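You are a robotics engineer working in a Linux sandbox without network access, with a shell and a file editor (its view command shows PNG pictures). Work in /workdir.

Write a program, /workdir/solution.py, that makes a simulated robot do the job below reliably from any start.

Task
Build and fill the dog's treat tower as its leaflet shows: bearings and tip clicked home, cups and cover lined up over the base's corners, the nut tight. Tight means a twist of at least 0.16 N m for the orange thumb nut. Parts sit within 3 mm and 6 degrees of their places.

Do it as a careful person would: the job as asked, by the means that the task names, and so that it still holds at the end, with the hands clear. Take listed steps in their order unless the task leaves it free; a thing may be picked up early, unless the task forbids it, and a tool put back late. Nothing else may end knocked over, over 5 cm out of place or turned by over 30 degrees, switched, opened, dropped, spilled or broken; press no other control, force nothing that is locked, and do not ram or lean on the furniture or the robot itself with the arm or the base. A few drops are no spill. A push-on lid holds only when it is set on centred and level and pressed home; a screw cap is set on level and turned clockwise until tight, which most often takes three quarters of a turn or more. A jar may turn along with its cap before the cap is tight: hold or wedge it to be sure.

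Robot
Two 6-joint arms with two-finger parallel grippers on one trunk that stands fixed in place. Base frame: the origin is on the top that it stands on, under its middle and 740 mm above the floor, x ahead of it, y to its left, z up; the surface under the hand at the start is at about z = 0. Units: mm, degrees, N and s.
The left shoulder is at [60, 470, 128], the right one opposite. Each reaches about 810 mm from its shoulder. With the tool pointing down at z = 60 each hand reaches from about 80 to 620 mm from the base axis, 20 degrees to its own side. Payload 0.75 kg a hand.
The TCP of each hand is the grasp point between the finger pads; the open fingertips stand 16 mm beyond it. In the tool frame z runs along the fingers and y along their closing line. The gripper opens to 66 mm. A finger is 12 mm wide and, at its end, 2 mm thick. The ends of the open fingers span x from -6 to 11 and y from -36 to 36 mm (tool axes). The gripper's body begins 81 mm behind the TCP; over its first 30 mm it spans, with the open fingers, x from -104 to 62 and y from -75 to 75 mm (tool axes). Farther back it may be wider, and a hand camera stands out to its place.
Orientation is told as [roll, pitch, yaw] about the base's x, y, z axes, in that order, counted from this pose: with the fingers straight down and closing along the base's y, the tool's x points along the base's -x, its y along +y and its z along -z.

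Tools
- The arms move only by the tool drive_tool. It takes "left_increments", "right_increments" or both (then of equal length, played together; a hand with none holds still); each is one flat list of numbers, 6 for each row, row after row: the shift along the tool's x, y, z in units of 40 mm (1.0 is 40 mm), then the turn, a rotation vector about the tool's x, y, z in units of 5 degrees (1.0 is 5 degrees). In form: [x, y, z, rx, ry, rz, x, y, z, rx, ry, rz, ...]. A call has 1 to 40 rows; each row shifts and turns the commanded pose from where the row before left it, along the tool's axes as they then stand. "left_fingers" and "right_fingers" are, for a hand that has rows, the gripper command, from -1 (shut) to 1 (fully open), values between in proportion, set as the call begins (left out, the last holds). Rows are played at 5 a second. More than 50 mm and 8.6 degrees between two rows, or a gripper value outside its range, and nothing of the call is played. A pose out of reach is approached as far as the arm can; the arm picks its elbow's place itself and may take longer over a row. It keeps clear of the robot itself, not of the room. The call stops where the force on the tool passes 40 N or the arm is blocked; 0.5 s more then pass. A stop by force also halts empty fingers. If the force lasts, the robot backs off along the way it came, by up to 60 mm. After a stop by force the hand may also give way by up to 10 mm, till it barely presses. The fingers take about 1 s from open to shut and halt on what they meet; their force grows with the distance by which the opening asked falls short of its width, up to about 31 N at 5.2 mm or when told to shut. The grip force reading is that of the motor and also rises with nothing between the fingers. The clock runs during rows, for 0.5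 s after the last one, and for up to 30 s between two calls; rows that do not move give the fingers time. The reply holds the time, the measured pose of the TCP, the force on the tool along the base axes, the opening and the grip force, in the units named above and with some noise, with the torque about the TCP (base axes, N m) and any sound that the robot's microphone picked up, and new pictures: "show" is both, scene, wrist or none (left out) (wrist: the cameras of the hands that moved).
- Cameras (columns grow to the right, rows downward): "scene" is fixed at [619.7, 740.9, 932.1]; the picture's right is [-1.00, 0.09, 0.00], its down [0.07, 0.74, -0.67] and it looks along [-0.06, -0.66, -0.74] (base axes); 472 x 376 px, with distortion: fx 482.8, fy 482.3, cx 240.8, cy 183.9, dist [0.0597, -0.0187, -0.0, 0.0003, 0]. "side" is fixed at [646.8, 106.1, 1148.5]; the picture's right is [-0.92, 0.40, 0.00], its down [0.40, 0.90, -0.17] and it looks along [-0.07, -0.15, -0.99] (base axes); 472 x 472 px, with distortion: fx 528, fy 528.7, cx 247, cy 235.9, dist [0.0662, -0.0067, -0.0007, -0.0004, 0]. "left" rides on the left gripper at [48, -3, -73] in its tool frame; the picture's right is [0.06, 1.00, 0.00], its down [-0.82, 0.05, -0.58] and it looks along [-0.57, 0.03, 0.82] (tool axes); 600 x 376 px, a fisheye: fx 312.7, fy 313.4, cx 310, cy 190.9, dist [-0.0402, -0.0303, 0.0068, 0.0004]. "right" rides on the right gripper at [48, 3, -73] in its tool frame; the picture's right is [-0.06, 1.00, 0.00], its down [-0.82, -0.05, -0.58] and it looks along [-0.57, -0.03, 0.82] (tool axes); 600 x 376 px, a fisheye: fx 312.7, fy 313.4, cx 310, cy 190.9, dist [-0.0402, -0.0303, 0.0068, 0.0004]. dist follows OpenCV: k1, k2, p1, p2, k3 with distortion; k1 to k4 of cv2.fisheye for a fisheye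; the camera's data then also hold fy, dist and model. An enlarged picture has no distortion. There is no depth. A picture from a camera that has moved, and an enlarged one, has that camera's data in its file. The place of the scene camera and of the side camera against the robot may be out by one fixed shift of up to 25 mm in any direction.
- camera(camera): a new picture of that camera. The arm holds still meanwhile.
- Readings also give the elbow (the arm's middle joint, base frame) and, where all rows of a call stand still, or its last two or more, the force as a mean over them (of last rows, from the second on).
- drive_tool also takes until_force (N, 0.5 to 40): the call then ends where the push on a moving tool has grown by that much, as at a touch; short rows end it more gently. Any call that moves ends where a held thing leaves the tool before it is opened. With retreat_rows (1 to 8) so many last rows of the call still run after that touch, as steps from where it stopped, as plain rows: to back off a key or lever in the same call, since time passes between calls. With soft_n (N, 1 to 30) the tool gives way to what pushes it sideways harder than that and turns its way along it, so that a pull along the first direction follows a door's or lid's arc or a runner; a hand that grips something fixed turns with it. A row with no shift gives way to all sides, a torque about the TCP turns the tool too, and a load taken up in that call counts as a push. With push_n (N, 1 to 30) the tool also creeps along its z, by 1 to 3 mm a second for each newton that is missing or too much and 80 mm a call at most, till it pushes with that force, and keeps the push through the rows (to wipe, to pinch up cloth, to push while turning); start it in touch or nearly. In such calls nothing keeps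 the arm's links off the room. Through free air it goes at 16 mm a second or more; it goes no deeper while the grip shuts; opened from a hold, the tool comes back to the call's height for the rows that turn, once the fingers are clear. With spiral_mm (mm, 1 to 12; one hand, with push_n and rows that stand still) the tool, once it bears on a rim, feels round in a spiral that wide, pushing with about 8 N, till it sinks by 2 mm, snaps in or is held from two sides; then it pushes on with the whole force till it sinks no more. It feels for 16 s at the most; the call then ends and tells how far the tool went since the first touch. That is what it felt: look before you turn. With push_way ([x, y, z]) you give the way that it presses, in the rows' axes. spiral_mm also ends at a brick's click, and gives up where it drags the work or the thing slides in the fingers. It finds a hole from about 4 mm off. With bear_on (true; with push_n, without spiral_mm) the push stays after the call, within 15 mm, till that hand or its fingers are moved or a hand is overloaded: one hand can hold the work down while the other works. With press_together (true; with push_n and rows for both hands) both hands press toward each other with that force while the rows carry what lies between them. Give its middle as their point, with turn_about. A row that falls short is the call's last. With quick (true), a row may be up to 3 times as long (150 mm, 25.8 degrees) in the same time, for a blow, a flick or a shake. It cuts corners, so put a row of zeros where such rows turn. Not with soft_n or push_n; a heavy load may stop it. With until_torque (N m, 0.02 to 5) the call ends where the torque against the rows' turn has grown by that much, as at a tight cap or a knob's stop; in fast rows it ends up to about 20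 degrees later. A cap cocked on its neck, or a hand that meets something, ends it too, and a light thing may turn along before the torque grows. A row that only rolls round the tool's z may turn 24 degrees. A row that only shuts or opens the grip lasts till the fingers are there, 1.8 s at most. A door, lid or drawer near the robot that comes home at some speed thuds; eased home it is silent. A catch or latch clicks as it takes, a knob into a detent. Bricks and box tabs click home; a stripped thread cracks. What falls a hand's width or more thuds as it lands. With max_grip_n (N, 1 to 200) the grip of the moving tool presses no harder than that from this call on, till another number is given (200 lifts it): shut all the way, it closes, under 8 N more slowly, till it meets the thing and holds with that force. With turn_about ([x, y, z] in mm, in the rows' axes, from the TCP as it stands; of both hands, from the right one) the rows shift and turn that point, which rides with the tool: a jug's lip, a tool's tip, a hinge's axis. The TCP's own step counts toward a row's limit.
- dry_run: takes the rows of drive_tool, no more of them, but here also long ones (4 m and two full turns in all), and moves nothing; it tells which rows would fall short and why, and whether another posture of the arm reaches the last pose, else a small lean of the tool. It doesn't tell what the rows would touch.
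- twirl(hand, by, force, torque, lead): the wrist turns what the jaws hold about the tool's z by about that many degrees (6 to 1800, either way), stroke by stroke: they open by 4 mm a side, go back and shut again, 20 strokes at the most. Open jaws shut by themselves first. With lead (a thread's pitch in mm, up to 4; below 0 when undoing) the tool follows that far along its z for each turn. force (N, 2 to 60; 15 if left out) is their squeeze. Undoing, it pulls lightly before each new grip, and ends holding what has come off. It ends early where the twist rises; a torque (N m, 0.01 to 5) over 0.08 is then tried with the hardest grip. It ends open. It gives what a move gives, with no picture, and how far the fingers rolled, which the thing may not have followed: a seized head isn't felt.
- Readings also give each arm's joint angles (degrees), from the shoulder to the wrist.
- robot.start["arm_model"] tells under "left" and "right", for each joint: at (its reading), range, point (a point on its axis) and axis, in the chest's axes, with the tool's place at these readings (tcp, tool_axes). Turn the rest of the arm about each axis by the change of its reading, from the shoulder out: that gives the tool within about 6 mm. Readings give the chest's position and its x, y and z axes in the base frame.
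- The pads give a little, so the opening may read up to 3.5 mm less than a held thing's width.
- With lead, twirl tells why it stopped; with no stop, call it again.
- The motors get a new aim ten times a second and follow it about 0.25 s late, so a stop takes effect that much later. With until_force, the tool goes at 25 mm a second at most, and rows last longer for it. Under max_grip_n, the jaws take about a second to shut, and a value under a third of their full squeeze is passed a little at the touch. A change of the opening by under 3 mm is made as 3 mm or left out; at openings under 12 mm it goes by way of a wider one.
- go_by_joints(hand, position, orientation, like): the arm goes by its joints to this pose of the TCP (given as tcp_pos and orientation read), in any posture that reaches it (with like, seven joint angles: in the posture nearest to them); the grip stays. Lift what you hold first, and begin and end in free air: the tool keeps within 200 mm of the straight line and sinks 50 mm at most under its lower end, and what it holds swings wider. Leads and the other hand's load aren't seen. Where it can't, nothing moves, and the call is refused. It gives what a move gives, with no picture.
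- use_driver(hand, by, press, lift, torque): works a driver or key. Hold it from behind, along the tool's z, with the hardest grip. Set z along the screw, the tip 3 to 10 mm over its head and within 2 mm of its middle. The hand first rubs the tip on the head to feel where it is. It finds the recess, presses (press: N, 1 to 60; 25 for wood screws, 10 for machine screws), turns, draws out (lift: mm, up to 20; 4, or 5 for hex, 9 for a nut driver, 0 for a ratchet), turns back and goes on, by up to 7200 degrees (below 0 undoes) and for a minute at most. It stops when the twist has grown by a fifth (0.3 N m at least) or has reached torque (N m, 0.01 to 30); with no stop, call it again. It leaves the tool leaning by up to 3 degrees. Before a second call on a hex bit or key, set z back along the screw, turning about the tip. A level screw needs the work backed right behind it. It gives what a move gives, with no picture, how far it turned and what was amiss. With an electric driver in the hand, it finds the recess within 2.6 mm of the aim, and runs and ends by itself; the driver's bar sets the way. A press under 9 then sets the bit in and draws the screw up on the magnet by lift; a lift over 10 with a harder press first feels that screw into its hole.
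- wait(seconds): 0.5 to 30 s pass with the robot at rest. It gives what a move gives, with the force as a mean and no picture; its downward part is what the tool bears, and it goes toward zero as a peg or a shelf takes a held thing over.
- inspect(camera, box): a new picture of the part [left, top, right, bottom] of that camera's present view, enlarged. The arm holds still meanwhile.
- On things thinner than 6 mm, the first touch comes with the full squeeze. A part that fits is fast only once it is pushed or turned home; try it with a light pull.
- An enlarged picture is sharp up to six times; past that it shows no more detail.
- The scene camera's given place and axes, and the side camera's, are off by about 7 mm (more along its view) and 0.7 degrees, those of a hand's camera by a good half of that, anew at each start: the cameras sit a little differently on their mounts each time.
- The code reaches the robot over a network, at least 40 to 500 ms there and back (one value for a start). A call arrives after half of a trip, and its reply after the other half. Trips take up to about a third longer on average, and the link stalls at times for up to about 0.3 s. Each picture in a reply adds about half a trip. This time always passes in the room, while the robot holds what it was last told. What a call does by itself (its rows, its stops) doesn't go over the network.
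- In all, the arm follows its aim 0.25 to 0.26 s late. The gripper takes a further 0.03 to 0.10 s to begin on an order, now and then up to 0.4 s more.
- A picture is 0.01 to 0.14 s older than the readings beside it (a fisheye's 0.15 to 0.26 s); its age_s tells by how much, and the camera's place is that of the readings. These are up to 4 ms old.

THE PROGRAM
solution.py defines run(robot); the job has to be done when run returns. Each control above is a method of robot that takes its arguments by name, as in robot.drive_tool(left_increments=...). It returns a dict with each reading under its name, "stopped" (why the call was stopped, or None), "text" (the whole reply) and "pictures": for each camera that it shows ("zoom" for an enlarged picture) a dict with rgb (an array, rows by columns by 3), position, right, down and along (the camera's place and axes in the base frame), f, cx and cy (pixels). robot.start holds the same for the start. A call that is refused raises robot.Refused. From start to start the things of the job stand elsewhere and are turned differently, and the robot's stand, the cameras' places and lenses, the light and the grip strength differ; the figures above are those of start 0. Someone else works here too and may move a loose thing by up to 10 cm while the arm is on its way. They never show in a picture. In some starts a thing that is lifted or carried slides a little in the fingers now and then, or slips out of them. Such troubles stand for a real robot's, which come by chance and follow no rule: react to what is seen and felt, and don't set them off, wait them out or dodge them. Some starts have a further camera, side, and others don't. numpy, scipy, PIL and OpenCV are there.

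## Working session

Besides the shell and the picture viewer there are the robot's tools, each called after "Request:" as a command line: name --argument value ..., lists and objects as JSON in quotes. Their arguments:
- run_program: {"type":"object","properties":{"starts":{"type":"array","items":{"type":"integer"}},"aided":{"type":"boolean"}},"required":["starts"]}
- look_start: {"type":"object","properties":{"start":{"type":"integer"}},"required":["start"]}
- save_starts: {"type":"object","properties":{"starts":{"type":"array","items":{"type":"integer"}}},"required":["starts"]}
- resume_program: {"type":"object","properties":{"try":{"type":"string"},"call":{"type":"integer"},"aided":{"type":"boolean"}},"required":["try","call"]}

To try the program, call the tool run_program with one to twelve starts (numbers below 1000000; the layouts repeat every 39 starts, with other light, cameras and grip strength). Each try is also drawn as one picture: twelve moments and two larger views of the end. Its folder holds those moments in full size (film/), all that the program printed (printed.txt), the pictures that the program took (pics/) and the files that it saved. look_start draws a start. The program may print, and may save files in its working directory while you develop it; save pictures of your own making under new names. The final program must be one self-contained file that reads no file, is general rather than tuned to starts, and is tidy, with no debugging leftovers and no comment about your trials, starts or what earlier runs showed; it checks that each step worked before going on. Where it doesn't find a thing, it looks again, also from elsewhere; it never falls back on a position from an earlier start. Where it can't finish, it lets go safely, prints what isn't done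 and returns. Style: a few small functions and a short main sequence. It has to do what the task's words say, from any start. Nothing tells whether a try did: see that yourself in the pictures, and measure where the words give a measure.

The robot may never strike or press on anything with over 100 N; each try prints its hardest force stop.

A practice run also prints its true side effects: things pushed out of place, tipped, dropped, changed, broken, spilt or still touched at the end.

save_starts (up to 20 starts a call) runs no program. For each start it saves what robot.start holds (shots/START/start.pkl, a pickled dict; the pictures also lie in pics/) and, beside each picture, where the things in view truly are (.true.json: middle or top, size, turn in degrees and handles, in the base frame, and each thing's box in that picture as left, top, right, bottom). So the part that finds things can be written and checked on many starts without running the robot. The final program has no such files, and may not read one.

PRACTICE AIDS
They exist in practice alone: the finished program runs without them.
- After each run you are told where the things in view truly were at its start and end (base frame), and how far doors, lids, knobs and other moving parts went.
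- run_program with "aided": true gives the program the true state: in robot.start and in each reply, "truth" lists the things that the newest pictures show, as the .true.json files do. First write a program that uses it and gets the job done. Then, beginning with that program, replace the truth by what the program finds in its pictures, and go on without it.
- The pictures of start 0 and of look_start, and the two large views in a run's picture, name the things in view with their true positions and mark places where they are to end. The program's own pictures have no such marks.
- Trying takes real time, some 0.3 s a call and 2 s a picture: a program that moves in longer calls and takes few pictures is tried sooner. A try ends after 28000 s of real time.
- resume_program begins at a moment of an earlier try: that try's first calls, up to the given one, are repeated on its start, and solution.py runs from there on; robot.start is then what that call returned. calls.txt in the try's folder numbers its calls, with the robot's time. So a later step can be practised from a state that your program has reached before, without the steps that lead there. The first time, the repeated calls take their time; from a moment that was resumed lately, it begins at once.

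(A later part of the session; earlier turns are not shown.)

```bash
cd /workdir && cat src/c_parts.py src/d_arm.py
```

```text
# ---------------------------------------------------------------- the parts, each from the middle of its foot

BOARD = 9.0                 # the board's top
CUP = 48.0                  # from the rod to a cup's middle
KNOB = 55.0                 # from the rod to a knob of the cover
ROD = 112.0                 # from the base's foot to the rod's end
BASE_TOP, TIER_PITCH, SEAT, FLOOR = 12.0, 21.0, 14.0, 4.5
COVER, NUT, CAP = 75.0, 86.0, 102.0     # the heights of the cover, the nut and the tip when they are home
TIERS, TREATS = ("teal", "yellow", "pink"), ("liver", "spinach", "oat")


def tier_shape(colour):
    solids = thrice(drum(20.95, 0, 20, 0.5, (-CUP, 0)), block((-30, -10), (-8, 8), (0, 11.7))) + [drum(14.2, 0, 17.6, 0.5)]
    return Shape(colour, solids, [(rim, -1) for rim in thrice(ring(17.8, 20, (-CUP, 0)))])


SHAPES = {
    "base": Shape("blue", [np.vstack(thrice(drum(25.85, 0, BASE_TOP, 0.8, (-47.65, 0))))],
                  hidden=lambda points: (points[:, 2] < 3) & (norm(points[:, :2], axis=1) < 64)),
    "cover": Shape("blue", thrice(drum(20.9, 0, 5.2, 0.5, (-CUP, 0)), drum(6.8, 2, 16.3, 1.5, (-KNOB, 0)),
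                                  block((-30, -10), (-8.2, 8.2), (0, 4.6))) + [drum(14.2, 0, 10.5, 0.5)]),
    "bearing": Shape("red", [ring(9.43, 7)]),
    "nut": Shape("orange", [np.vstack([ring(14.9, 3.3), ring(14.9, 12.1), ring(14.57, 13.1)])],
                 [(ring(4, 13.1), -1), (ring(14.57, 13.1), 1)]),
    "tip": Shape("red", [np.vstack([drum(8.93, 0, 14.4, 0.3), ring(5.3, 18.7)])]),
    **{colour: tier_shape(colour) for colour in TIERS},
    **{colour: Shape(colour, [drum(11.1, 0, 13, 0.8)]) for colour in TREATS},
}
LOBED = ("base", "cover") + TIERS
RESTS = {**dict.fromkeys(SHAPES, BOARD), **dict.fromkeys(TREATS, BOARD + 1.5), "bearing": BOARD + 6}   # mat, stands


def finger_shape(width):
    """The ends of both fingers, in the tool's frame."""
    return Shape("finger", [np.vstack([block((-1.25, 8.5), side * (width / 2 + np.array([0, 1.5])), [16]),
                                       block((-6.75, 15.55), side * (width / 2 + np.array([0, 13.2])), [-16])])
                            for side in (-1, 1)], hidden=lambda points: points[:, 2] < -14)


class Part(Pose):
    def __init__(self, kind, T):
        super().__init__(T)
        self.kind, self.shape, self.score = kind, SHAPES[kind], 0.0

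    @property
    def middle(self):
        return apply(self.T, self.shape.middle)


# ---------------------------------------------------------------- finding them

GRID = np.stack(np.meshgrid(np.arange(200, 850, 2.0), np.arange(-550, 550, 2.0), indexing="ij"), -1)


def candidates(view, kind, strip=(200, 850), known=()):
    """Parts of this kind that the view may show on the board, within a strip of x and apart from the known ones."""
    shape = SHAPES[kind]
    free = np.ones(view.size[::-1], np.float32)
    for part in known:
        free[cv2.dilate(silhouette(view, part.shape, part.T), np.ones((7, 7))) > 0] = 0
    pixels = view.project(np.dstack([GRID, np.full(GRID.shape[:2], RESTS[kind] + shape.middle[2])]))
    alike = (sample(view.likeness(shape.colour) * free, pixels) * view.holds(pixels)).astype(np.float32)
    blobs = cv2.GaussianBlur(alike, (0, 0), shape.radius / 4) - cv2.GaussianBlur(alike, (0, 0), shape.radius / 2)
    peaks = (blobs > 0.02) & (blobs == cv2.dilate(blobs, np.ones((int(shape.radius),) * 2)))
    peaks &= (GRID[..., 0] > strip[0]) & (GRID[..., 0] < strip[1])
    found = []
    for place in GRID[peaks][np.argsort(-blobs[peaks])][:6]:
        part = Part(kind, frame((*place, RESTS[kind])))
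        part.score, part.T = best_match(view, kind, part.T, 0.7 * shape.radius, 60)
        if part.score > 0.15 and in_view(view, [part]):
            part.doubt = (3, 3, 0, 0, 0, 5) if kind in LOBED else (3, 3, 3, 0, 0, 0)
            part.score *= fit([(view, shape, part)], (3, 2, 1.5, 1))[0]
            part.doubt = FIXED
            found.append(part)
    return found


def best_match(view, kind, T, reach, swing):
    """The best score and frame for a part near T, at its height, and turned by up to swing degrees."""
    yaws = np.arange(-swing, swing + 1, 10) if kind in LOBED else [0]
    trials = (match(view, SHAPES[kind], T @ frame(axes=turn("z", yaw)), reach) for yaw in yaws)
    score, best = max(trials, key=lambda trial: trial[0])
    sight = apply(best, SHAPES[kind].middle) - view.T[:3, 3]
    return score, frame(best[:3, 3] + sight * (T[2, 3] - best[2, 3]) / sight[2], best[:3, :3])


def share_out(found, wanted):
    """Takes the best candidates, as many of each kind as are wanted and no two in one place."""
    parts, wanted = [], list(wanted)
    for part in sorted(found, key=lambda part: -part.score):
        apart = all(norm(part.middle - other.middle) > 0.6 * max(part.shape.radius, other.shape.radius, 25) for other in parts)
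        if part.score > 0.15 and part.kind in wanted and apart:
            wanted.remove(part.kind)
            parts.append(part)
    return parts


def in_view(view, parts):
    """The sights that a view offers of these parts."""
    return [(view, part.shape, part) for part in parts if view.holds(view.project(part.middle), 5)
            and view.T[2, 3] - part.middle[2] > 0.25 * norm(view.T[:3, 3] - part.middle)]


# ---------------------------------------------------------------- arms

FINGERS_DOWN = np.diag([-1.0, 1.0, -1.0])
SIX = [0, 1, 3, 4, 5, 6]
TIP = 16.0                  # from the TCP to the fingers' ends
WRIST = 200.0               # from the wrist to the TCP
STRETCH = 592.0             # from the shoulder to the wrist, at the most
OPEN = 66.0
CLEAR = 185.0               # a height of the TCP at which what it carries clears the rod
STIFFNESS = np.array([43, 265, 227, 40, 140, 40])    # of the joints, in N m to the radian
# how large an arm's errors may be: its stand's pose in the map (6), its joints' zeros (6), their sag (3)
ERRORS = np.r_[25, 25, 4, np.radians([0.3, 0.3, 1.5] + [1.5] * 6 + [1.0] * 3)]


def hand_axes(heading, lean):
    """The tool pointing down, then leant so that the fingers point toward heading. The jaws close level."""
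    return turn("ZY", heading, -lean) @ FINGERS_DOWN


class Arm:
    """One arm, moved in the frame of the map, with its joints' friction and errors allowed for."""

    def __init__(self, robot, name):
        self.robot, self.name = robot, name
        model = robot.start["arm_model"][name]
        chest = np.array(robot.start["chest position"])
        self.side = 1 if name == "left" else -1
        self.zero, self.range = np.radians(model["at"])[SIX], np.radians(model["range"])[SIX]
        self.points, self.axes = np.array(model["point"])[SIX] + chest, np.array(model["axis"])[SIX]
        self.rest = frame(np.array(model["tcp"]) + chest, squared(model["tool_axes"]))
        self.errors = np.zeros(15)
        self.sightings, self.heard = [], ""
        self.note(robot.start)
        self.lens = View(robot.start["pictures"][name], None)
        self.mount = self.told_mount = inv(self.chain(self.q)[0]) @ camera_frame(self.lens.picture)
        self.hold = self.span = None    # the held part's frame in the tool's frame, and the opening on it
        self.reset()

    def chain(self, q):
        """The tool's frame at joint angles q, its Jacobian and the joints' places."""
        T, axes, points = np.eye(4), [], []
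        for axis, point, angle in zip(self.axes, self.points, q - self.zero):
            axes.append(T[:3, :3] @ axis)
            points.append(T[:3, :3] @ point + T[:3, 3])
            R = cv2.Rodrigues(axis / norm(axis) * angle)[0]
            T = T @ frame(point - R @ point, R)
        T, axes, points = T @ self.rest, np.array(axes), np.array(points)
        return T, np.vstack([np.cross(axes, T[:3, 3] - points).T, axes.T]), points

    def modelled(self, q, errors):
        levers = self.chain(q)[1][2, [1, 2, 4]] / 500
        bent = q + errors[6:12]
        bent[[1, 2, 4]] += errors[12:] * levers
        return nudged(np.eye(4), errors[:6]) @ self.chain(bent)[0]

    def pose_at(self, q):
        return self.modelled(q, self.errors)

    def find_fingers(self, views):
        """Finds the camera's place on the hand from the open fingers in its pictures."""
        mount, shape = Pose(self.told_mount, (4, 4, 4, 0.2, 0.2, 0.2)), finger_shape(OPEN)
        fit([(View(view.picture, mount), shape, Pose(np.eye(4))) for view in views], (8, 6, 5, 4, 3, 2, 1, 0.7, 0.7))
        self.mount = mount.T

    def learn(self):
        """Fits the arm's errors to where its camera has been seen to be."""
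        noise = np.r_[[0.7] * 3, np.radians([0.2] * 3)]

        def misses(x):
            return np.r_[x, np.ravel([gap(self.modelled(q, x * ERRORS), seen.T @ inv(self.mount)) / noise for q, seen in self.sightings])]

        result = least_squares(misses, self.errors / ERRORS, loss="soft_l1", f_scale=2)
        self.errors = result.x * ERRORS

    def tie(self, q, pose):
        """Puts a camera's pose where the arm's errors have it, and lets it move with them."""
        pose.T, pose.doubt, pose.sway = self.modelled(q, self.errors) @ self.mount, (0.5, 0.5, 0.5, 0.1, 0.1, 0.1), np.zeros((6, 30))
        for k, change in enumerate(np.diag(ERRORS) / 100):
            pose.sway[:, k + 15 * (self.side > 0)] = 100 * gap(pose.T, self.modelled(q, self.errors + change) @ self.mount)

    def solve(self, T, q, forward=None):
        """Joint angles near q that bring the tool to T, or None."""
        for _ in range(40):
            step = np.linalg.solve(self.chain(q)[1], gap((forward or self.pose_at)(q), T))
            q = q + step * min(1, 0.25 / max(np.abs(step).max(), 1e-9))
            if np.abs(step).max() < 2e-5:
                return q if ((q > self.range[:, 0]) & (q < self.range[:, 1])).all() else None
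        return None

    def note(self, reply):
        """Takes in a reply's readings. The tool's pose is told more finely than the joints."""
        name = self.name
        told = frame(reply[name + "_tcp_pos"], turn("xyz", *reply[name + "_orientation"]) @ FINGERS_DOWN)
        q = np.radians(reply[name + "_joint angles"])[SIX]
        T, jacobian, _ = self.chain(q)
        weight = np.r_[np.full(3, 1 / 0.08), np.full(3, 1 / np.radians(0.04))]
        rows = np.vstack([jacobian * weight[:, None], np.eye(6) / np.radians(0.05)])
        self.q = q + np.linalg.lstsq(rows, np.r_[gap(T, told) * weight, np.zeros(6)], rcond=None)[0]
        self.width, self.force = reply[name + "_width"], np.array(reply[name + "_force"])
        self.reply = reply
        self.heard += "".join(line for line in reply["text"].splitlines() if line.startswith("heard"))

    @property
    def T(self):
        return self.pose_at(self.q)

    def lead(self, q, way):
        """How far each joint's aim has to be ahead of it to carry it against friction (way: -1 to 1)."""
        points = self.chain(q)[2]
        reach = norm((points[4] - points[1])[:2])
        rising = np.array([0.11, -0.0006 * reach, -0.15, 0.21, 0.04, 0.05])
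        falling = np.array([-0.11, -0.0041 * reach, -0.88, -0.12, -0.28, -0.05])
        return np.radians((rising + falling) / 2 + way * (rising - falling) / 2)

    def reset(self):
        """Sets the motors' aim, which rows only add to, so that the arm stays where it is."""
        self.way = np.zeros(6)
        self.aim = self.q + self.lead(self.q, self.way)
        T = self.chain(self.aim)[0]
        orientation = Rotation.from_matrix(T[:3, :3] @ FINGERS_DOWN).as_euler("xyz", degrees=True)
        self.note(self.robot.go_by_joints(hand=self.name, position=T[:3, 3].tolist(), orientation=orientation.tolist(),
                                          like=self.reply[self.name + "_joint angles"]))

    def play(self, aims, still=1, **options):
        """Sends joint aims as rows of drive_tool."""
        rows, T = [], self.chain(self.aim)[0]
        for aim in aims:
            step = gap(T, self.chain(aim)[0])
            parts = int(max(norm(step[:3]) / 48, np.degrees(norm(step[3:])) / 8.3)) + 1
            for _ in range(parts):
                rows.append(np.r_[step[:3] @ T[:3, :3] / 40, np.degrees(step[3:] @ T[:3, :3]) / 5] / parts)
                T = nudged(T, step / parts)
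        rows += [np.zeros(6)] * still
        self.aim = aims[-1] if len(aims) else self.aim
        for first in range(0, len(rows), 40):
            increments = {self.name + "_increments": np.ravel(rows[first:first + 40]).tolist()}
            self.note(self.robot.drive_tool(**increments, **options))
            stopped = self.reply["stopped"]
            if stopped:
                self.other.note(self.reply)
                self.other.reset()
                self.reset()
            if self.hold is not None and (self.width < self.span - 4 or "left the tool" in (stopped or "")):
                lost, self.hold = self.T @ self.hold, None
                raise Slipped(lost)
            if stopped:
                return False
        return True

    def track(self, goals, pace):
        """Joint angles along straight lines through the goals, pace mm to a row."""
        q, T, path = self.q, self.T, []
        for goal in goals:
            step = gap(T, goal)
            parts = int(max(norm(step[:3]), 250 * norm(step[3:])) / pace) + 1
            for _ in range(parts):
                T = nudged(T, step / parts)
                q = self.solve(T, q)
                if q is None:
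                    raise Trouble(f"the {self.name} hand can't reach {np.round(T[:3, 3])}")
                path.append(q)
        return path

    def move(self, *goals, pace=25, **options):
        """Moves through the goals. Tells whether it got through without a stop."""
        aims, last, way = [], self.q, np.zeros(6)
        for q in self.track(goals, pace):
            way = np.clip(way * (way * (q - last) > 0) + (q - last) / np.radians(0.06), -1, 1)
            if np.abs(way - self.way)[:3].max() > 0.5:
                aims.append(last + self.lead(last, 0.85 * way))
            aims.append(q + self.lead(q, way))
            self.way, last = way, q
        return self.play(aims, **options)

    def push(self, q, force, **options):
        """Stays at the joint angles q and bears down with this force, through the joints' springs."""
        self.way = np.zeros(6)
        aim = q + self.lead(q, self.way) - force * self.chain(q)[1][2] / 1000 / STIFFNESS
        return self.play(np.linspace(self.aim, aim, 2 + int(np.degrees(np.abs(aim - self.aim).max()) / 0.6))[1:], **options)

    def relax(self):
        self.push(self.q, 0)

    def heading_to(self, place):
        x, y = (place - self.points[0])[:2]
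        return np.degrees(np.arctan2(y, x))

    def reaches(self, T):
        """Whether the tool gets to T with the elbow still a little bent."""
        wrist = apply(inv(nudged(np.eye(4), self.errors[:6])) @ T, (0, 0, -WRIST))
        return norm(wrist - self.points[1]) < STRETCH

    def facing(self, target, swing, lean, distance, above=0.3):
        """The tool's frame that has the target that far from the camera, a little above its picture's middle."""
        for lean in range(lean, 50):
            axes = hand_axes(self.heading_to(target) + swing, lean)
            T = frame(target - axes @ apply(self.mount, distance * np.array([0, -np.sin(above), np.cos(above)])), axes)
            if self.reaches(T):
                break
        return T

    def raised(self, T):
        """T brought up to a height that clears everything, and in as far as the arm needs."""
        T, inward = lifted(T, max(0, CLEAR - T[2, 3])), turn("z", self.heading_to(T[:3, 3])) @ (-2, 0, 0)
        for _ in range(100):
            T = T if self.reaches(T) else frame(T[:3, 3] + inward, T[:3, :3])
        return T

    def travel(self, goal, **options):
        detour = [self.raised(self.T), self.raised(goal)] if norm(gap(self.T, goal)[:2]) > 10 else []
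        return self.move(*detour, goal, pace=35, **options)

    def park(self):
        self.travel(frame((340, 400 * self.side, 240), hand_axes(-10 * self.side, 10)))

    def fingers(self, width, force=200, still=3):
        options = {self.name + "_fingers": float(np.clip(width / 33 - 1, -1, 1)), "max_grip_n": force}
        self.push(self.q, 0, still=still, **options)
        return self.width
```

```bash
cd /workdir && cat src/e_bench.py dev/main.py dev/rec.py
```

```text
# ---------------------------------------------------------------- the bench: both arms, the cameras and a map of the parts

SMALL = ["nut", "tip"] + 3 * ["bearing", "liver", "spinach", "oat"]


def outline_of(parts, margin=0.0):
    """Points that enclose some parts."""
    points = np.vstack([apply(part.T, np.vstack(part.shape.solids)) for part in parts])
    return np.vstack([points + margin * step for step in (*np.eye(3), *-np.eye(3))])


class Bench:
    def __init__(self, robot):
        self.robot = robot
        self.arms = self.left, self.right = Arm(robot, "left"), Arm(robot, "right")
        self.left.other, self.right.other = self.right, self.left
        picture = robot.start["pictures"]["scene"]
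        self.scene = View(picture, Pose(camera_frame(picture)))
        self.loose, self.tower = [], []

    def picture(self, camera, view, points=None):
        """A new picture from the camera that the view stands for, enlarged to some points if these are given."""
        if points is None:
            return View(self.robot.camera(camera=camera)["pictures"][camera], view.pose)
        pixels = view.project(points)
        low, high = np.clip(pixels.min(0), 0, view.size - 24), np.clip(pixels.max(0), 24, view.size)
        box = np.r_[np.minimum(low, high - 24), high].round().astype(int).tolist()
        return View(self.robot.inspect(camera=camera, box=box)["pictures"]["zoom"], view.pose)

    def scene_view(self, points=None):
        return self.picture("scene", self.scene, points)

    def hand_views(self, arm, *point_sets):
        arm.lens.pose = Pose(arm.T @ arm.mount)
        return [self.picture(arm.name, arm.lens, points) for points in point_sets]

    def hand_view(self, arm, points=None):
        return self.hand_views(arm, points)[0]

    def survey(self):
        """Maps the large parts, and with them the scene camera and both arms."""
        for arm in self.arms:
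            arm.park()
        whole = self.scene_view()
        parts = share_out([part for kind in LOBED for part in candidates(whole, kind)], LOBED)
        if len(parts) < len(LOBED):
            raise Trouble("not all of the large parts are to be seen")
        self.base = next(part for part in parts if part.kind == "base")
        self.loose, self.tower = [part for part in parts if part is not self.base], [self.base]
        views = [self.scene_view(outline_of([part], 20)) for part in parts]
        self.adjust(views, parts, (8, 6, 4, 3, 2, 1.5, 1))
        for arm in self.arms:
            views += self.tour(arm, parts)
        for _ in range(2):
            for arm in self.arms:
                for q, pose in arm.sightings:
                    arm.tie(q, pose)
            self.adjust(views, parts, (4, 3, 2, 1.5, 1, 1))
            for arm in self.arms:
                arm.learn()
        spread = outline_of(parts)[:, 0]
        self.strip = (spread.min() - 30, spread.max() + 40)
        self.loose += self.search(self.left, SMALL)

    def adjust(self, views, parts, reaches):
        """Fits the parts' places and the cameras' poses to all views at once."""
        self.scene.pose.doubt = (15, 15, 15, 1, 1, 1)
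        for part in parts:
            part.doubt = (8, 8, 0, 0, 0, 8)
        fit([sight for view in views for sight in in_view(view, parts)], reaches)
        for pose in parts + [self.scene.pose]:
            pose.doubt = FIXED

    def tour(self, arm, parts):
        """Looks at the parts from several sides to learn the arm's errors. Returns the views."""
        stops = [(self.base, 0, 22, 270), (self.base, 42, 38, 225), (self.base, -42, 38, 225), (self.base, 0, 32, 220)]
        stops += [(part, 0, 12, 220) for part in parts if part.middle[1] * arm.side > 100]
        views = []
        for part, swing, lean, distance in stops:
            arm.travel(arm.facing(part.middle, swing, lean, distance), still=3)
            view = self.hand_view(arm)
            view.pose.T = nudged(view.pose.T, gap(match(view, part.shape, part.T, 20 if views else 70)[1], part.T))
            view.pose.doubt = (15, 15, 15, 4, 4, 4)
            if fit([(view, part.shape, part)], (10, 7, 5, 3, 2))[0] > 0.4:
                fit(in_view(view, parts), (7, 5, 3, 2, 1.5, 1))
                views.append(view)
                arm.sightings.append((arm.q, view.pose))
                arm.find_fingers(views)
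                arm.learn()
        arm.park()
        if len(views) < 2:
            raise Trouble(f"the {arm.name} hand's camera doesn't find the base")
        return views

    def search(self, arm, wanted):
        """Looks over the arm's half of the board for small parts."""
        views = []
        for y in (110, 270):
            area = block(self.strip, arm.side * (y + np.array([-110, 110])), (0, 30))
            views.append(self.scene_view(area))
        for y in (110, 270):
            for x in (self.strip[0] + 90, self.strip[1] - 100):
                arm.travel(arm.facing(np.array([x, arm.side * y, BOARD]), 0, 8, 260), still=3)
                views.append(self.hand_view(arm))
        arm.park()
        return share_out([part for view in views for kind in set(wanted) for part in candidates(view, kind, self.strip, self.tower + self.loose)], wanted)
def run(robot):
    import traceback
    B=begin(robot,STATE); steps=leaflet()[getattr(B,'stage',0):]; t0=time.time()
    try:
        while steps:
            name,step,*details=steps[0]
            step(B,*details); steps.pop(0)
            B.stage=len(leaflet())-len(steps); mark(B,name.replace(' ','_'))
            if name.startswith('finding'): SUMMARY.append('%d parts, worst %.2f'%(len(B.loose),min(p.score for p in B.loose)))
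            if name==UNTIL: break
    except Trouble as trouble:
        print('TROUBLE',trouble); SUMMARY.append('TROUBLE %s in %s'%(trouble,steps[0][0]))
    except Exception:
        SUMMARY.append(traceback.format_exc()[-900:])
    finally:
        try: stand_clear(B)
        finally: B.robot.save(); _print('SUMMARY from %s, %.0f s'%(time.strftime('%H:%M:%S',time.gmtime(t0)),time.time()-t0),{k:round(v) for k,v in WALL.items()},'cpu %.0f:'%time.process_time(),' | '.join(SUMMARY))
import pickle,time,os
np.set_printoptions(precision=2,suppress=True,linewidth=170)
_print=print
def print(*a):
    with open('detail.txt','a') as f: _print(*a,file=f)
class Rec:
    """dev: records every call"""
    def __init__(s,robot): s.r=robot; s.start=robot.start; s.Refused=robot.Refused; s.log=[('start',{},robot.start)]; s.first=0; s.notes=[]
    def __getattr__(s,n):
        f=getattr(s.r,n)
        def g(**k):
            t=time.time(); r=f(**k); WALL[n]=WALL.get(n,0)+time.time()-t; s.log.append((n,k,r))
            if r.get('stopped'): print('STOP call',s.n,r['stopped'][:110]); SUMMARY.append('STOP %d %s'%(s.n,r['stopped'].split(':')[1][:30]))
            for l in r['text'].splitlines():
                if l.startswith('heard') and 'snap' not in l: print('call',s.n,l); SUMMARY.append('%d %s'%(s.n,l))
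            return r
        return g
    def save(s): pickle.dump([(n,k,{a:b for a,b in r.items() if a!='pictures' or i==0}) for i,(n,k,r) in enumerate(s.log)],open('log.pkl','wb'))
    @property
    def n(s): return s.first+len(s.log)-1
def checkpoint(B,name):
    class P(pickle.Pickler):
        def persistent_id(s,o):
            if isinstance(o,Rec) or type(o).__name__=='Replay': return ('robot',0)
            if isinstance(o,type) and globals().get(o.__name__) is o and o.__module__==Rec.__module__: return ('cls',o.__name__)
            if isinstance(o,Shape):
                k=[k for k,v in SHAPES.items() if v is o]; return ('shape',k[0])
    with open(f'{name}.pkl','wb') as f: P(f).dump(B)
def restore(path,robot=None):
    class U(pickle.Unpickler):
        def persistent_load(s,p): return robot if p[0]=='robot' else globals()[p[1]] if p[0]=='cls' else SHAPES[p[1]]
    return U(open(path,'rb')).load()
def mark(B,name):
    B.calls=B.robot.n; checkpoint(B,'state_'+name); print('#',name,'call',B.calls)
def begin(robot,state=None):
    robot=Rec(robot)
    if state:
        B=restore(f'/workdir/runs/{state}.pkl',robot); robot.first=B.calls; B.left.other,B.right.other=B.right,B.left; B.left.heard=B.right.heard=''; return B
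    return Bench(robot)
import copy
DEVLOG=[]
SUMMARY=[]; WALL={}; STATE=None; UNTIL=None
def DEV(tag,**k):
    n='d%03d'%(len(DEVLOG)+1)
    if tag in ('SLIP','BIND','missed','found'): SUMMARY.append(tag+' '+' '.join(str(v) for kk,v in k.items() if kk in ('kind','at')))
    if tag=='sight':
        print(n,'sight',k['part'].kind,'%.2f'%k['score'],gap(k['was'],k['part'].T)*[1,1,1,57,57,57]); shot(tag,[(k['view'],k['part'].shape,k['part'])])
    elif tag=='align':
        B=k['bench']; print(n,'align',k['part'].kind,np.array(k['scores'][:2]),gap(k['was'],k['part'].T)*[1,1,1,57,57,57],'at',k['part'].T[:3,3]-B.base.T[:3,3],'cams',*[(apply(a.lens.T@inv(a.mount),PINCH)-apply(a.T,PINCH)).round(1) for a in B.arms]); shot(tag,k['sights'])
    elif tag=='guess':
        g=gap(k['part'].T,k['best'])*[1,1,1,57,57,57]
        if np.abs(g).max()>3: print('guess',k['part'].kind,g)
    elif tag=='cup':
        p=k['part']; print(n,'cup',p.kind,k['scores']); shot(tag,[(v,p.shape,p) for v in k['views']])
    elif tag=='twist': print('twist h %.1f %d %.2f w %.1f'%(k['h'],k['swing'],k['twist'],k['arm'].width),*said(k['arm']))
    elif tag=='pic': DEVLOG.append(tag); cv2.imwrite('d%03d_pic.jpg'%len(DEVLOG),k['view'].picture['rgb'][...,::-1])
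    elif tag in ('down','shut') and norm(apply(k['arm'].T,PINCH)-apply(k['goal'],PINCH))<2.5: pass
    elif 'goal' in k:
        a=k['arm']; print(tag,'off',apply(a.T,PINCH)-apply(k['goal'],PINCH),'w',a.width,'F',a.force,' '.join(said(a)))
    else: print(tag,k)
def shot(tag,sights):
    ims=[]
    for view in {id(s[0]):s[0] for s in sights}.values():
        im=np.ascontiguousarray(view.picture['rgb'][...,::-1])
        for v,shape,pose in sights:
            if v is view:
                P,n,k=edge_points(view,shape,pose.T)
                for u,kk in zip(view.project(apply(pose.T,P)),k): cv2.circle(im,tuple(np.round(u*16).astype(int)),16,(255,0,255) if kk else (0,255,0),-1,cv2.LINE_AA,4)
        ims.append(im)
    H=max(i.shape[0] for i in ims);W=max(i.shape[1] for i in ims)
    ims=[cv2.copyMakeBorder(i,0,H-i.shape[0],0,W-i.shape[1],0) for i in ims]
    if len(ims)>1 and len(ims)%2: ims.append(ims[0]*0)
    DEVLOG.append(tag); cv2.imwrite('d%03d_%s.jpg'%(len(DEVLOG),tag),np.vstack([np.hstack(ims[k:k+2]) for k in range(0,len(ims),2)]))
_move=Arm.move
def _logged(self,*goals,**k):
    q0=self.q.copy(); r=_move(self,*goals,**k)
    if hasattr(self.robot,'notes'): self.robot.notes.append((self.name,q0,self.aim.copy(),self.q.copy(),self.way.copy(),self.force,self.solve(goals[-1],self.q),k))
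    return r
Arm.move=_logged
def said(arm):
    t=arm.reply['text']; return [l for l in t.split('\n') if not l.startswith(('left','right','time_s','chest'))]
```

```bash
cd /workdir && cat src/f_work.py
```

```text
# ---------------------------------------------------------------- looking at the tower

def watch(bench, arm):
    """Puts a free hand where its camera sees the tower from the side, between the open fingers."""
    goal = arm.facing(apply(bench.base.T, (0, 0, 65)), -25 * arm.side, 25, 300, 0.1)
    if norm(gap(arm.T, goal)[:3]) > 20:
        arm.travel(goal)
        arm.fingers(OPEN)


def on_rod(bench, arm, part, height):
    """The part's frame on the rod: lined up with the base, or if round, turned as suits the arm."""
    T = lifted(bench.base.T, height)
    return T if part.kind in LOBED else frame(T[:3, 3], turn("z", arm.heading_to(T[:3, 3])))


def height_of(bench, T):
    return T[2, 3] - bench.base.T[2, 3]


def twist_of(bench, part):
    return wrapped(yaw_of(part.T) - yaw_of(bench.base.T), 120)


def tower_views(bench):
    whole = np.vstack([outline_of(bench.tower, 10), apply(bench.base.T, (0, 0, ROD + 10))])
    for arm in bench.arms:
        arm.play([])
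    return [bench.hand_view(arm, whole) for arm in bench.arms]


def measure(bench, views, part, doubt):
    """Fits a part at the tower, the tiers' turns and both hands' cameras to the pictures. Returns the part's score."""
    sights = [(bench.picture(arm.name, arm.lens, outline_of([part], 10)), part.shape, part) for arm in bench.arms]
    for view in views:
        view.pose.doubt = (2, 2, 2, 0.3, 0.3, 0.3)
        sights += [(view, each.shape, each) for each in bench.tower if each is not part and each.kind in LOBED]
    for each in bench.tower[1:]:
        each.doubt = (0, 0, 0, 0, 0, 3 * (each.kind in LOBED))
    was = part.T
    part.doubt = doubt + (5 * (part.kind in LOBED),)
    scores = fit(sights, (5, 4, 3, 2, 1.5, 1, 0.7, 0.7))
    DEV('align', sights=sights, was=was, scores=scores, part=part, bench=bench)
    part.doubt = FIXED
    return max(scores[:2])


def align(bench, arm, part):
    """Measures how the hand and the part in it stand to the tower. Tells whether it could."""
    views, part.T = tower_views(bench), arm.T @ arm.hold
    if measure(bench, views, part, (3, 3, 3, 3, 3)) < 0.3:
        slides = [frame((x, 0, z), turn("y", angle)) for x in (-5, 0, 5) for z in (-5, 0, 5) for angle in range(-24, 25, 4)]
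        part.T = likeliest(views, part.shape, [arm.T @ frame(PINCH) @ slide @ frame(-PINCH) @ arm.hold for slide in slides])
        if measure(bench, views, part, (3, 3, 3, 3, 3)) < 0.22:
            return False
    arm.errors[:2] += (apply(arm.lens.T @ inv(arm.mount), PINCH) - apply(arm.T, PINCH))[:2]
    arm.hold = inv(arm.T) @ part.T
    return True


def find_on_rod(bench, part):
    """Looks for the part on the rod, from its home up, and measures all tiers' turns. Tells whether it is there."""
    views = tower_views(bench)
    for each in [each for each in bench.tower[1:] if each.kind in LOBED and each is not part] + [part]:
        heights = np.arange(each.home, ROD + 2, 3) if each is part else [each.home]
        yaws = range(-60, 60, 4) if each.kind in LOBED else [0]
        best = likeliest(views, each.shape, [bench.base.T @ frame((0, 0, height), turn("z", yaw)) for height in heights for yaw in yaws])
        DEV('guess', part=each, best=best)
        each.T = best
    return measure(bench, views, part, (0.5, 0.5, 2, 1, 1)) > 0.25


def find_in_cup(bench, part, cup):
    """Tells whether the treat lies in this cup of the top tier."""
    part.T = lifted(cup, FLOOR)
    views = [bench.hand_view(arm, outline_of([part], 20)) for arm in bench.arms]
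    scores = [sample(view.likeness(part.kind), view.project(apply(part.T, ring(6, 13)))[None]).mean() for view in views]
    DEV('cup', views=views, part=part, scores=np.array(scores))
    return max(scores) > 0.25


# ---------------------------------------------------------------- handling the parts

PINCH = np.array([10.0, 0.0, TIP])      # between the corners of the fingers that are lowest when they lean
LOW = 38.0                              # a height of a carried part's foot that clears the loose ones
# for each kind: where the fingers' corners take it, its width there, the grip's force and the tool's lean
GRIPS = {"bearing": ((0, 0, 1), 22, 200, 40), "nut": ((0, 0, 3), 29, 200, 43), "tip": ((0, 0, 3), 17.9, 200, 40),
         "cover": ((-KNOB, 0, 6), 13.6, 200, 28), **dict.fromkeys(TIERS, ((-CUP, 0, 3), 41.9, 200, 30)),
         **dict.fromkeys(TREATS, ((0, 0, 5), 22.2, 4, 43))}


def pinching(place, heading, lean):
    axes = hand_axes(heading, lean)
    return frame(place - axes @ PINCH, axes)


def grasp_of(arm, part):
    """The tool's frame for taking a part. A round one is taken from one side, to keep the wrist bent."""
    spot, _, _, lean = GRIPS[part.kind]
    if part.kind in LOBED:
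        yaw = wrapped(yaw_of(part.T), 120)
        part.T, heading = part.T @ frame(axes=turn("z", yaw - yaw_of(part.T))), 30 - yaw / 2
    else:
        swing = np.interp(norm((part.middle - arm.points[0])[:2]), (480, 620), (35, 0))
        part.T, heading = frame(part.T[:3, 3], turn("z", arm.heading_to(part.middle) - swing * arm.side)), 0
    return part.T @ pinching(spot, heading, lean)


def sight(bench, arm, part):
    """Takes a close look at a loose part and puts it where the hand sees it. Tells whether it is there."""
    view = bench.hand_view(arm, outline_of([part], 15))
    seen = Part(part.kind, best_match(view, part.kind, part.T, 12, 10)[1])
    seen.doubt = (4, 4, 1, 0, 0, 5 * (part.kind in LOBED))
    score = fit([(view, seen.shape, seen)], (5, 3, 2, 1.5, 1, 0.7))[0]
    DEV('sight', view=view, part=seen, was=part.T, score=score)
    if score > 0.25:
        part.T = seen.T
    return score > 0.25


def grip(arm, part):
    """Comes down on a part from just above it and takes hold. Tells whether that worked."""
    spot, width, force, _ = GRIPS[part.kind]
    goal, opening = grasp_of(arm, part), arm.width
    arm.move(lifted(goal, 15), goal, pace=6)
    DEV('down', arm=arm, goal=goal)
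    arm.span = arm.fingers(0, force, 7)
    if abs(arm.span - width + 1) > 3:
        DEV('missed', arm=arm, goal=goal)
        arm.fingers(opening)
        arm.move(lifted(goal, 40), pace=10)
        return False
    arm.hold = inv(arm.T) @ part.T
    arm.hold[1, 3] -= apply(arm.hold, spot)[1]
    return True


def pick(bench, arm, part):
    """Lifts a loose part. Tells whether it is in the hand."""
    arm.fingers(GRIPS[part.kind][1] + 14, still=1)
    arm.travel(lifted(grasp_of(arm, part), 40))
    arm.reset()
    if not (sight(bench, arm, part) and grip(arm, part)):
        return False
    arm.source = part.T
    arm.move(lifted(arm.T, LOW - part.T[2, 3]), pace=8)
    return True


def holding(arm, T):
    """The tool's frame that has the held part at T."""
    return T @ inv(arm.hold)


def carry(bench, arm, part, T, over=0.0):
    """Takes the held part low over the board to the tower's side, then up and across to T."""
    radius = 85 + part.shape.radius
    gate = apply(bench.base.T, radius * turn("z", 110 if arm.side > 0 else -80)[:, 0])
    top = max(over, T[2, 3])
    stops = [(*gate[:2], LOW), (*gate[:2], top), (*T[:2, 3], top), T[:3, 3]]
    arm.move(*(holding(arm, frame(stop, T[:3, :3])) for stop in stops), pace=25)
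    arm.reset()


def let_go(arm, spread=8):
    arm.hold = None
    arm.fingers(arm.width + spread, still=4)


def put_back(arm):
    """Sets the held part down where it was picked up."""
    arm.travel(holding(arm, lifted(arm.source, 20)))
    arm.move(holding(arm, arm.source), pace=4)
    let_go(arm)


def thread(bench, arm, part):
    """Brings the held part over the rod's end and starts it down the rod. Tells whether it went on."""
    carry(bench, arm, part, on_rod(bench, arm, part, ROD + 10))
    align(bench, arm, part)
    for attempt in range(6):
        for height in (ROD + 10, ROD + 4, ROD - (5 if part.kind in LOBED else 7))[attempt == 0:]:
            arm.move(holding(arm, on_rod(bench, arm, part, height)), pace=3)
        DEV('peck', arm=arm, goal=holding(arm, on_rod(bench, arm, part, height)))
        if align(bench, arm, part) and height_of(bench, part.T) < ROD - 2.3:
            return True
    put_back(arm)
    return False


def lower(bench, arm, part, height):
    """Slides the held part down the rod and lets it go. Where it binds, the hand eases back and measures again."""
    binds, goal = 0, None
    while goal != height and binds < 3:
        goal = max(height, height_of(bench, arm.T @ arm.hold) - 12)
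        arm.move(holding(arm, on_rod(bench, arm, part, goal)), pace=4)
        if height_of(bench, arm.T @ arm.hold) > goal + 5:
            DEV('BIND', arm=arm, goal=holding(arm, on_rod(bench, arm, part, goal)))
            binds, goal = binds + 1, None
            arm.move(lifted(arm.T, 3), pace=2)
            align(bench, arm, part)


def set_down(bench, arm, part, height):
    """Lowers a part that is on the rod, if the hand still has it, and lets it go."""
    with suppress(Slipped, Trouble):
        if arm.hold is not None:
            lower(bench, arm, part, height + 7)
            if part.kind in LOBED:
                align(bench, arm, part)
            lower(bench, arm, part, height)
    let_go(arm)


def withdraw(bench, arm):
    arm.move(lifted(arm.T, 12), pace=6)
    watch(bench, arm)


def bear_down(arm, T):
    """Pushes down ever harder, along the upright through T, till something snaps in."""
    for force in (10, 15, 20, 25, 30, 34):
        if "snap" in arm.heard or not arm.push(arm.solve(lifted(T, (arm.T - T)[2, 3]), arm.q), force, still=3):
            break
        DEV('push%d' % force, arm=arm, goal=T)
    arm.relax()


def press_home(bench, arm, part, width):
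    """Presses a part on the rod with the fingers' corners, this far apart, till it has clicked home."""
    top = pinching(apply(bench.base.T, (0, 0, part.home + outline_of([Part(part.kind, np.eye(4))])[:, 2].max())),
                   arm.heading_to(bench.base.middle), 40)
    for _ in range(3):
        if "snap" not in arm.heard:
            arm.travel(lifted(top, 14))
            arm.fingers(width)
            arm.move(lifted(top, -1), pace=3)
            bear_down(arm, top)
        withdraw(bench, arm)
        if find_on_rod(bench, part) and height_of(bench, part.T) < part.home + (2 if "snap" in arm.heard else 0.5):
            return
        arm.heard = ""
    raise Trouble(f"the {part.kind} doesn't click home")


def line_up(bench):
    """Sees to it that the tiers and the cover lie right down and over the base's corners."""
    arm, layers = bench.right, [part for part in bench.tower[1:] if part.kind in LOBED]
    for _ in range(6):
        watch(bench, bench.left)
        watch(bench, arm)
        if not find_on_rod(bench, layers[-1]):
            raise Trouble(f"the {layers[-1].kind} part is not to be seen on the rod")
        wrong = [part for part in layers if abs(twist_of(bench, part)) > 2 or height_of(bench, part.T) > part.home + 2]
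        DEV('yaws', yaws=np.array([twist_of(bench, part) for part in layers]), h=round(height_of(bench, layers[-1].T), 1))
        if not wrong:
            return
        part = wrong[0]
        arm.fingers(OPEN if part.kind in TIERS else 30)
        arm.travel(lifted(grasp_of(arm, part), 40))
        arm.reset()
        with suppress(Slipped):
            if grip(arm, part):
                lower(bench, arm, part, part.home)
        let_go(arm)
        withdraw(bench, arm)
    raise Trouble("the cups can't be lined up")


def swing_round(bench, arm, height, start, end):
    """Swings the hand about the rod with the fingers at the nut. Returns the twist on it, in N m."""
    place, heading = apply(bench.base.T, (0, 0, height + 3)), arm.heading_to(bench.base.middle)
    swings = np.linspace(start, end, int(abs(end - start) / 8) + 2)[1:]
    arm.move(*(pinching(place, heading + swing, 43) for swing in swings), pace=36, still=3)
    return arm.reply[arm.name + "_torque"][2]


def tighten(bench, arm, nut):
    """Runs the nut down, stroke by stroke, with a grip that slips before the thread could strip."""
    arm.fingers(44)
    arm.travel(pinching(apply(nut.T, (0, 0, 3)), arm.heading_to(nut.middle), 43))
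    idle, near_seat, swing = [], 0, 0
    for stroke in range(50):
        if stroke % 4 == 0 and not find_on_rod(bench, nut):
            break
        height = max(nut.home, height_of(bench, nut.T) - 0.28 * (stroke % 4))
        near_seat += height < nut.home + 1
        swing_round(bench, arm, height, swing, 40)
        arm.reset()
        arm.fingers(0, 22 if near_seat < 9 else 200, 6)
        swing, step = 40, 10 if near_seat else 80
        while swing > -40:
            twist, swing = swing_round(bench, arm, height, swing, swing - step), swing - step
            DEV('twist', h=height, swing=swing, twist=twist, arm=arm)
            if near_seat and twist > np.median(idle or [0.1]) + 0.25:
                return let_go(arm, 14)
        idle += [twist] * (not near_seat)
        arm.fingers(44)
    raise Trouble("the nut doesn't come tight")


def drop_in(bench, arm, part, cup):
    """Lowers the held treat into a cup, as far as the fingers and the rod allow, and lets it go."""
    place, outward = cup[:3, 3].copy(), yaw_of(cup)
    behind_rod = abs(wrapped(outward - arm.heading_to(place))) < 45
    place[2] = max(place[2] + 14.5, behind_rod * (BOARD + ROD - 77))
    T = frame(place, turn("z", outward if behind_rod else arm.heading_to(place)))
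    carry(bench, arm, part, lifted(T, 14), behind_rod * (BOARD + ROD + 10))
    align(bench, arm, part)
    arm.move(holding(arm, lifted(T, 7)), holding(arm, T), pace=3)
    DEV('release', arm=arm, goal=holding(arm, T))
    let_go(arm, 5)
    arm.move(arm.raised(arm.T), pace=20)
    return find_in_cup(bench, part, cup)


# ---------------------------------------------------------------- the leaflet's steps

def relocate(bench, arm, part):
    """Looks for a part round where it was last known, then all over the board."""
    known = [each for each in bench.loose + bench.tower if each is not part]
    arm.travel(arm.facing(np.r_[part.middle[:2], BOARD], 0, 8, 250), still=2)
    view = bench.hand_view(arm)
    found = share_out(candidates(view, part.kind, bench.strip, known), [part.kind])
    DEV('pic', view=view)
    bench.loose.remove(part)
    found = found or bench.search(arm, [part.kind])
    if not found:
        raise Trouble(f"the {part.kind} part is not to be found")
    DEV('found', at=found[0].T[:3, 3], score=found[0].score)
    bench.loose += found


def deliver(bench, arm, kind, home, bring, arrived):
    """Fetches a part of this kind to the tower, over again if it is missed or slips. Returns the part."""
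    for _ in range(6):
        parts = [part for part in bench.loose if part.kind == kind] or bench.search(arm, [kind])
        if not parts:
            break
        part = min(parts, key=lambda part: norm(part.middle - bench.base.middle))
        bench.loose += [part] * (part not in bench.loose)
        part.home, arm.heard = home, ""
        watch(bench, arm.other)
        try:
            done = pick(bench, arm, part) and bring(part)
        except Slipped as slip:
            DEV('SLIP', kind=kind, at=slip.args[0][:3, 3] - bench.base.T[:3, 3])
            watch(bench, arm)
            done = arrived(part)
            part.T = part.T if done else slip.args[0]
        if done:
            bench.loose.remove(part)
            return part
        relocate(bench, arm, part)
    raise Trouble(f"the {kind} part can't be brought to the tower")


def mount(bench, arm, kind, home):
    part = deliver(bench, arm, kind, home, lambda part: thread(bench, arm, part), lambda part: find_on_rod(bench, part))
    bench.tower.append(part)
    return part


def add_layer(bench, kind, home):
    set_down(bench, bench.right, mount(bench, bench.right, kind, home), home - 1)
    withdraw(bench, bench.right)
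    line_up(bench)


def add_bearing(bench, home):
    bearing = mount(bench, bench.left, "bearing", home)
    set_down(bench, bench.left, bearing, home + 4)
    press_home(bench, bench.left, bearing, 14)


def add_treats(bench, kind):
    arm, tier = bench.left, [part for part in bench.tower if part.kind in TIERS][-1]
    for corner in (-60, 60, 180):
        def cup():
            return tier.T @ frame(axes=turn("z", corner)) @ frame((CUP, 0, 0))

        deliver(bench, arm, kind, None, lambda part: drop_in(bench, arm, part, cup()), lambda part: find_in_cup(bench, part, cup()))
    line_up(bench)


def add_nut(bench):
    nut = mount(bench, bench.left, "nut", NUT)
    set_down(bench, bench.left, nut, NUT + 9)
    tighten(bench, bench.left, nut)
    withdraw(bench, bench.left)


def add_tip(bench):
    arm = bench.left
    tip = mount(bench, arm, "tip", CAP)
    with suppress(Slipped):
        if arm.hold is not None:
            bear_down(arm, holding(arm, on_rod(bench, arm, tip, CAP)))
    let_go(arm)
    press_home(bench, arm, tip, 0)
    line_up(bench)


def leaflet():
    """The steps in the leaflet's order, each with its name."""
    steps = [("finding the parts", Bench.survey)]
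    for level, (tier, treat) in enumerate(zip(TIERS, TREATS)):
        home = BASE_TOP + level * TIER_PITCH
        steps += [(f"{tier} tier", add_layer, tier, home), (f"{tier} bearing", add_bearing, home + SEAT), (f"{treat} treats", add_treats, treat)]
    return steps + [("cover", add_layer, "cover", COVER), ("nut", add_nut), ("tip", add_tip)]


def stand_clear(bench):
    for arm in bench.arms:
        with suppress(Trouble, Slipped):
            if arm.hold is not None:
                put_back(arm)
        with suppress(Trouble):
            let_go(arm)
            arm.park()
```

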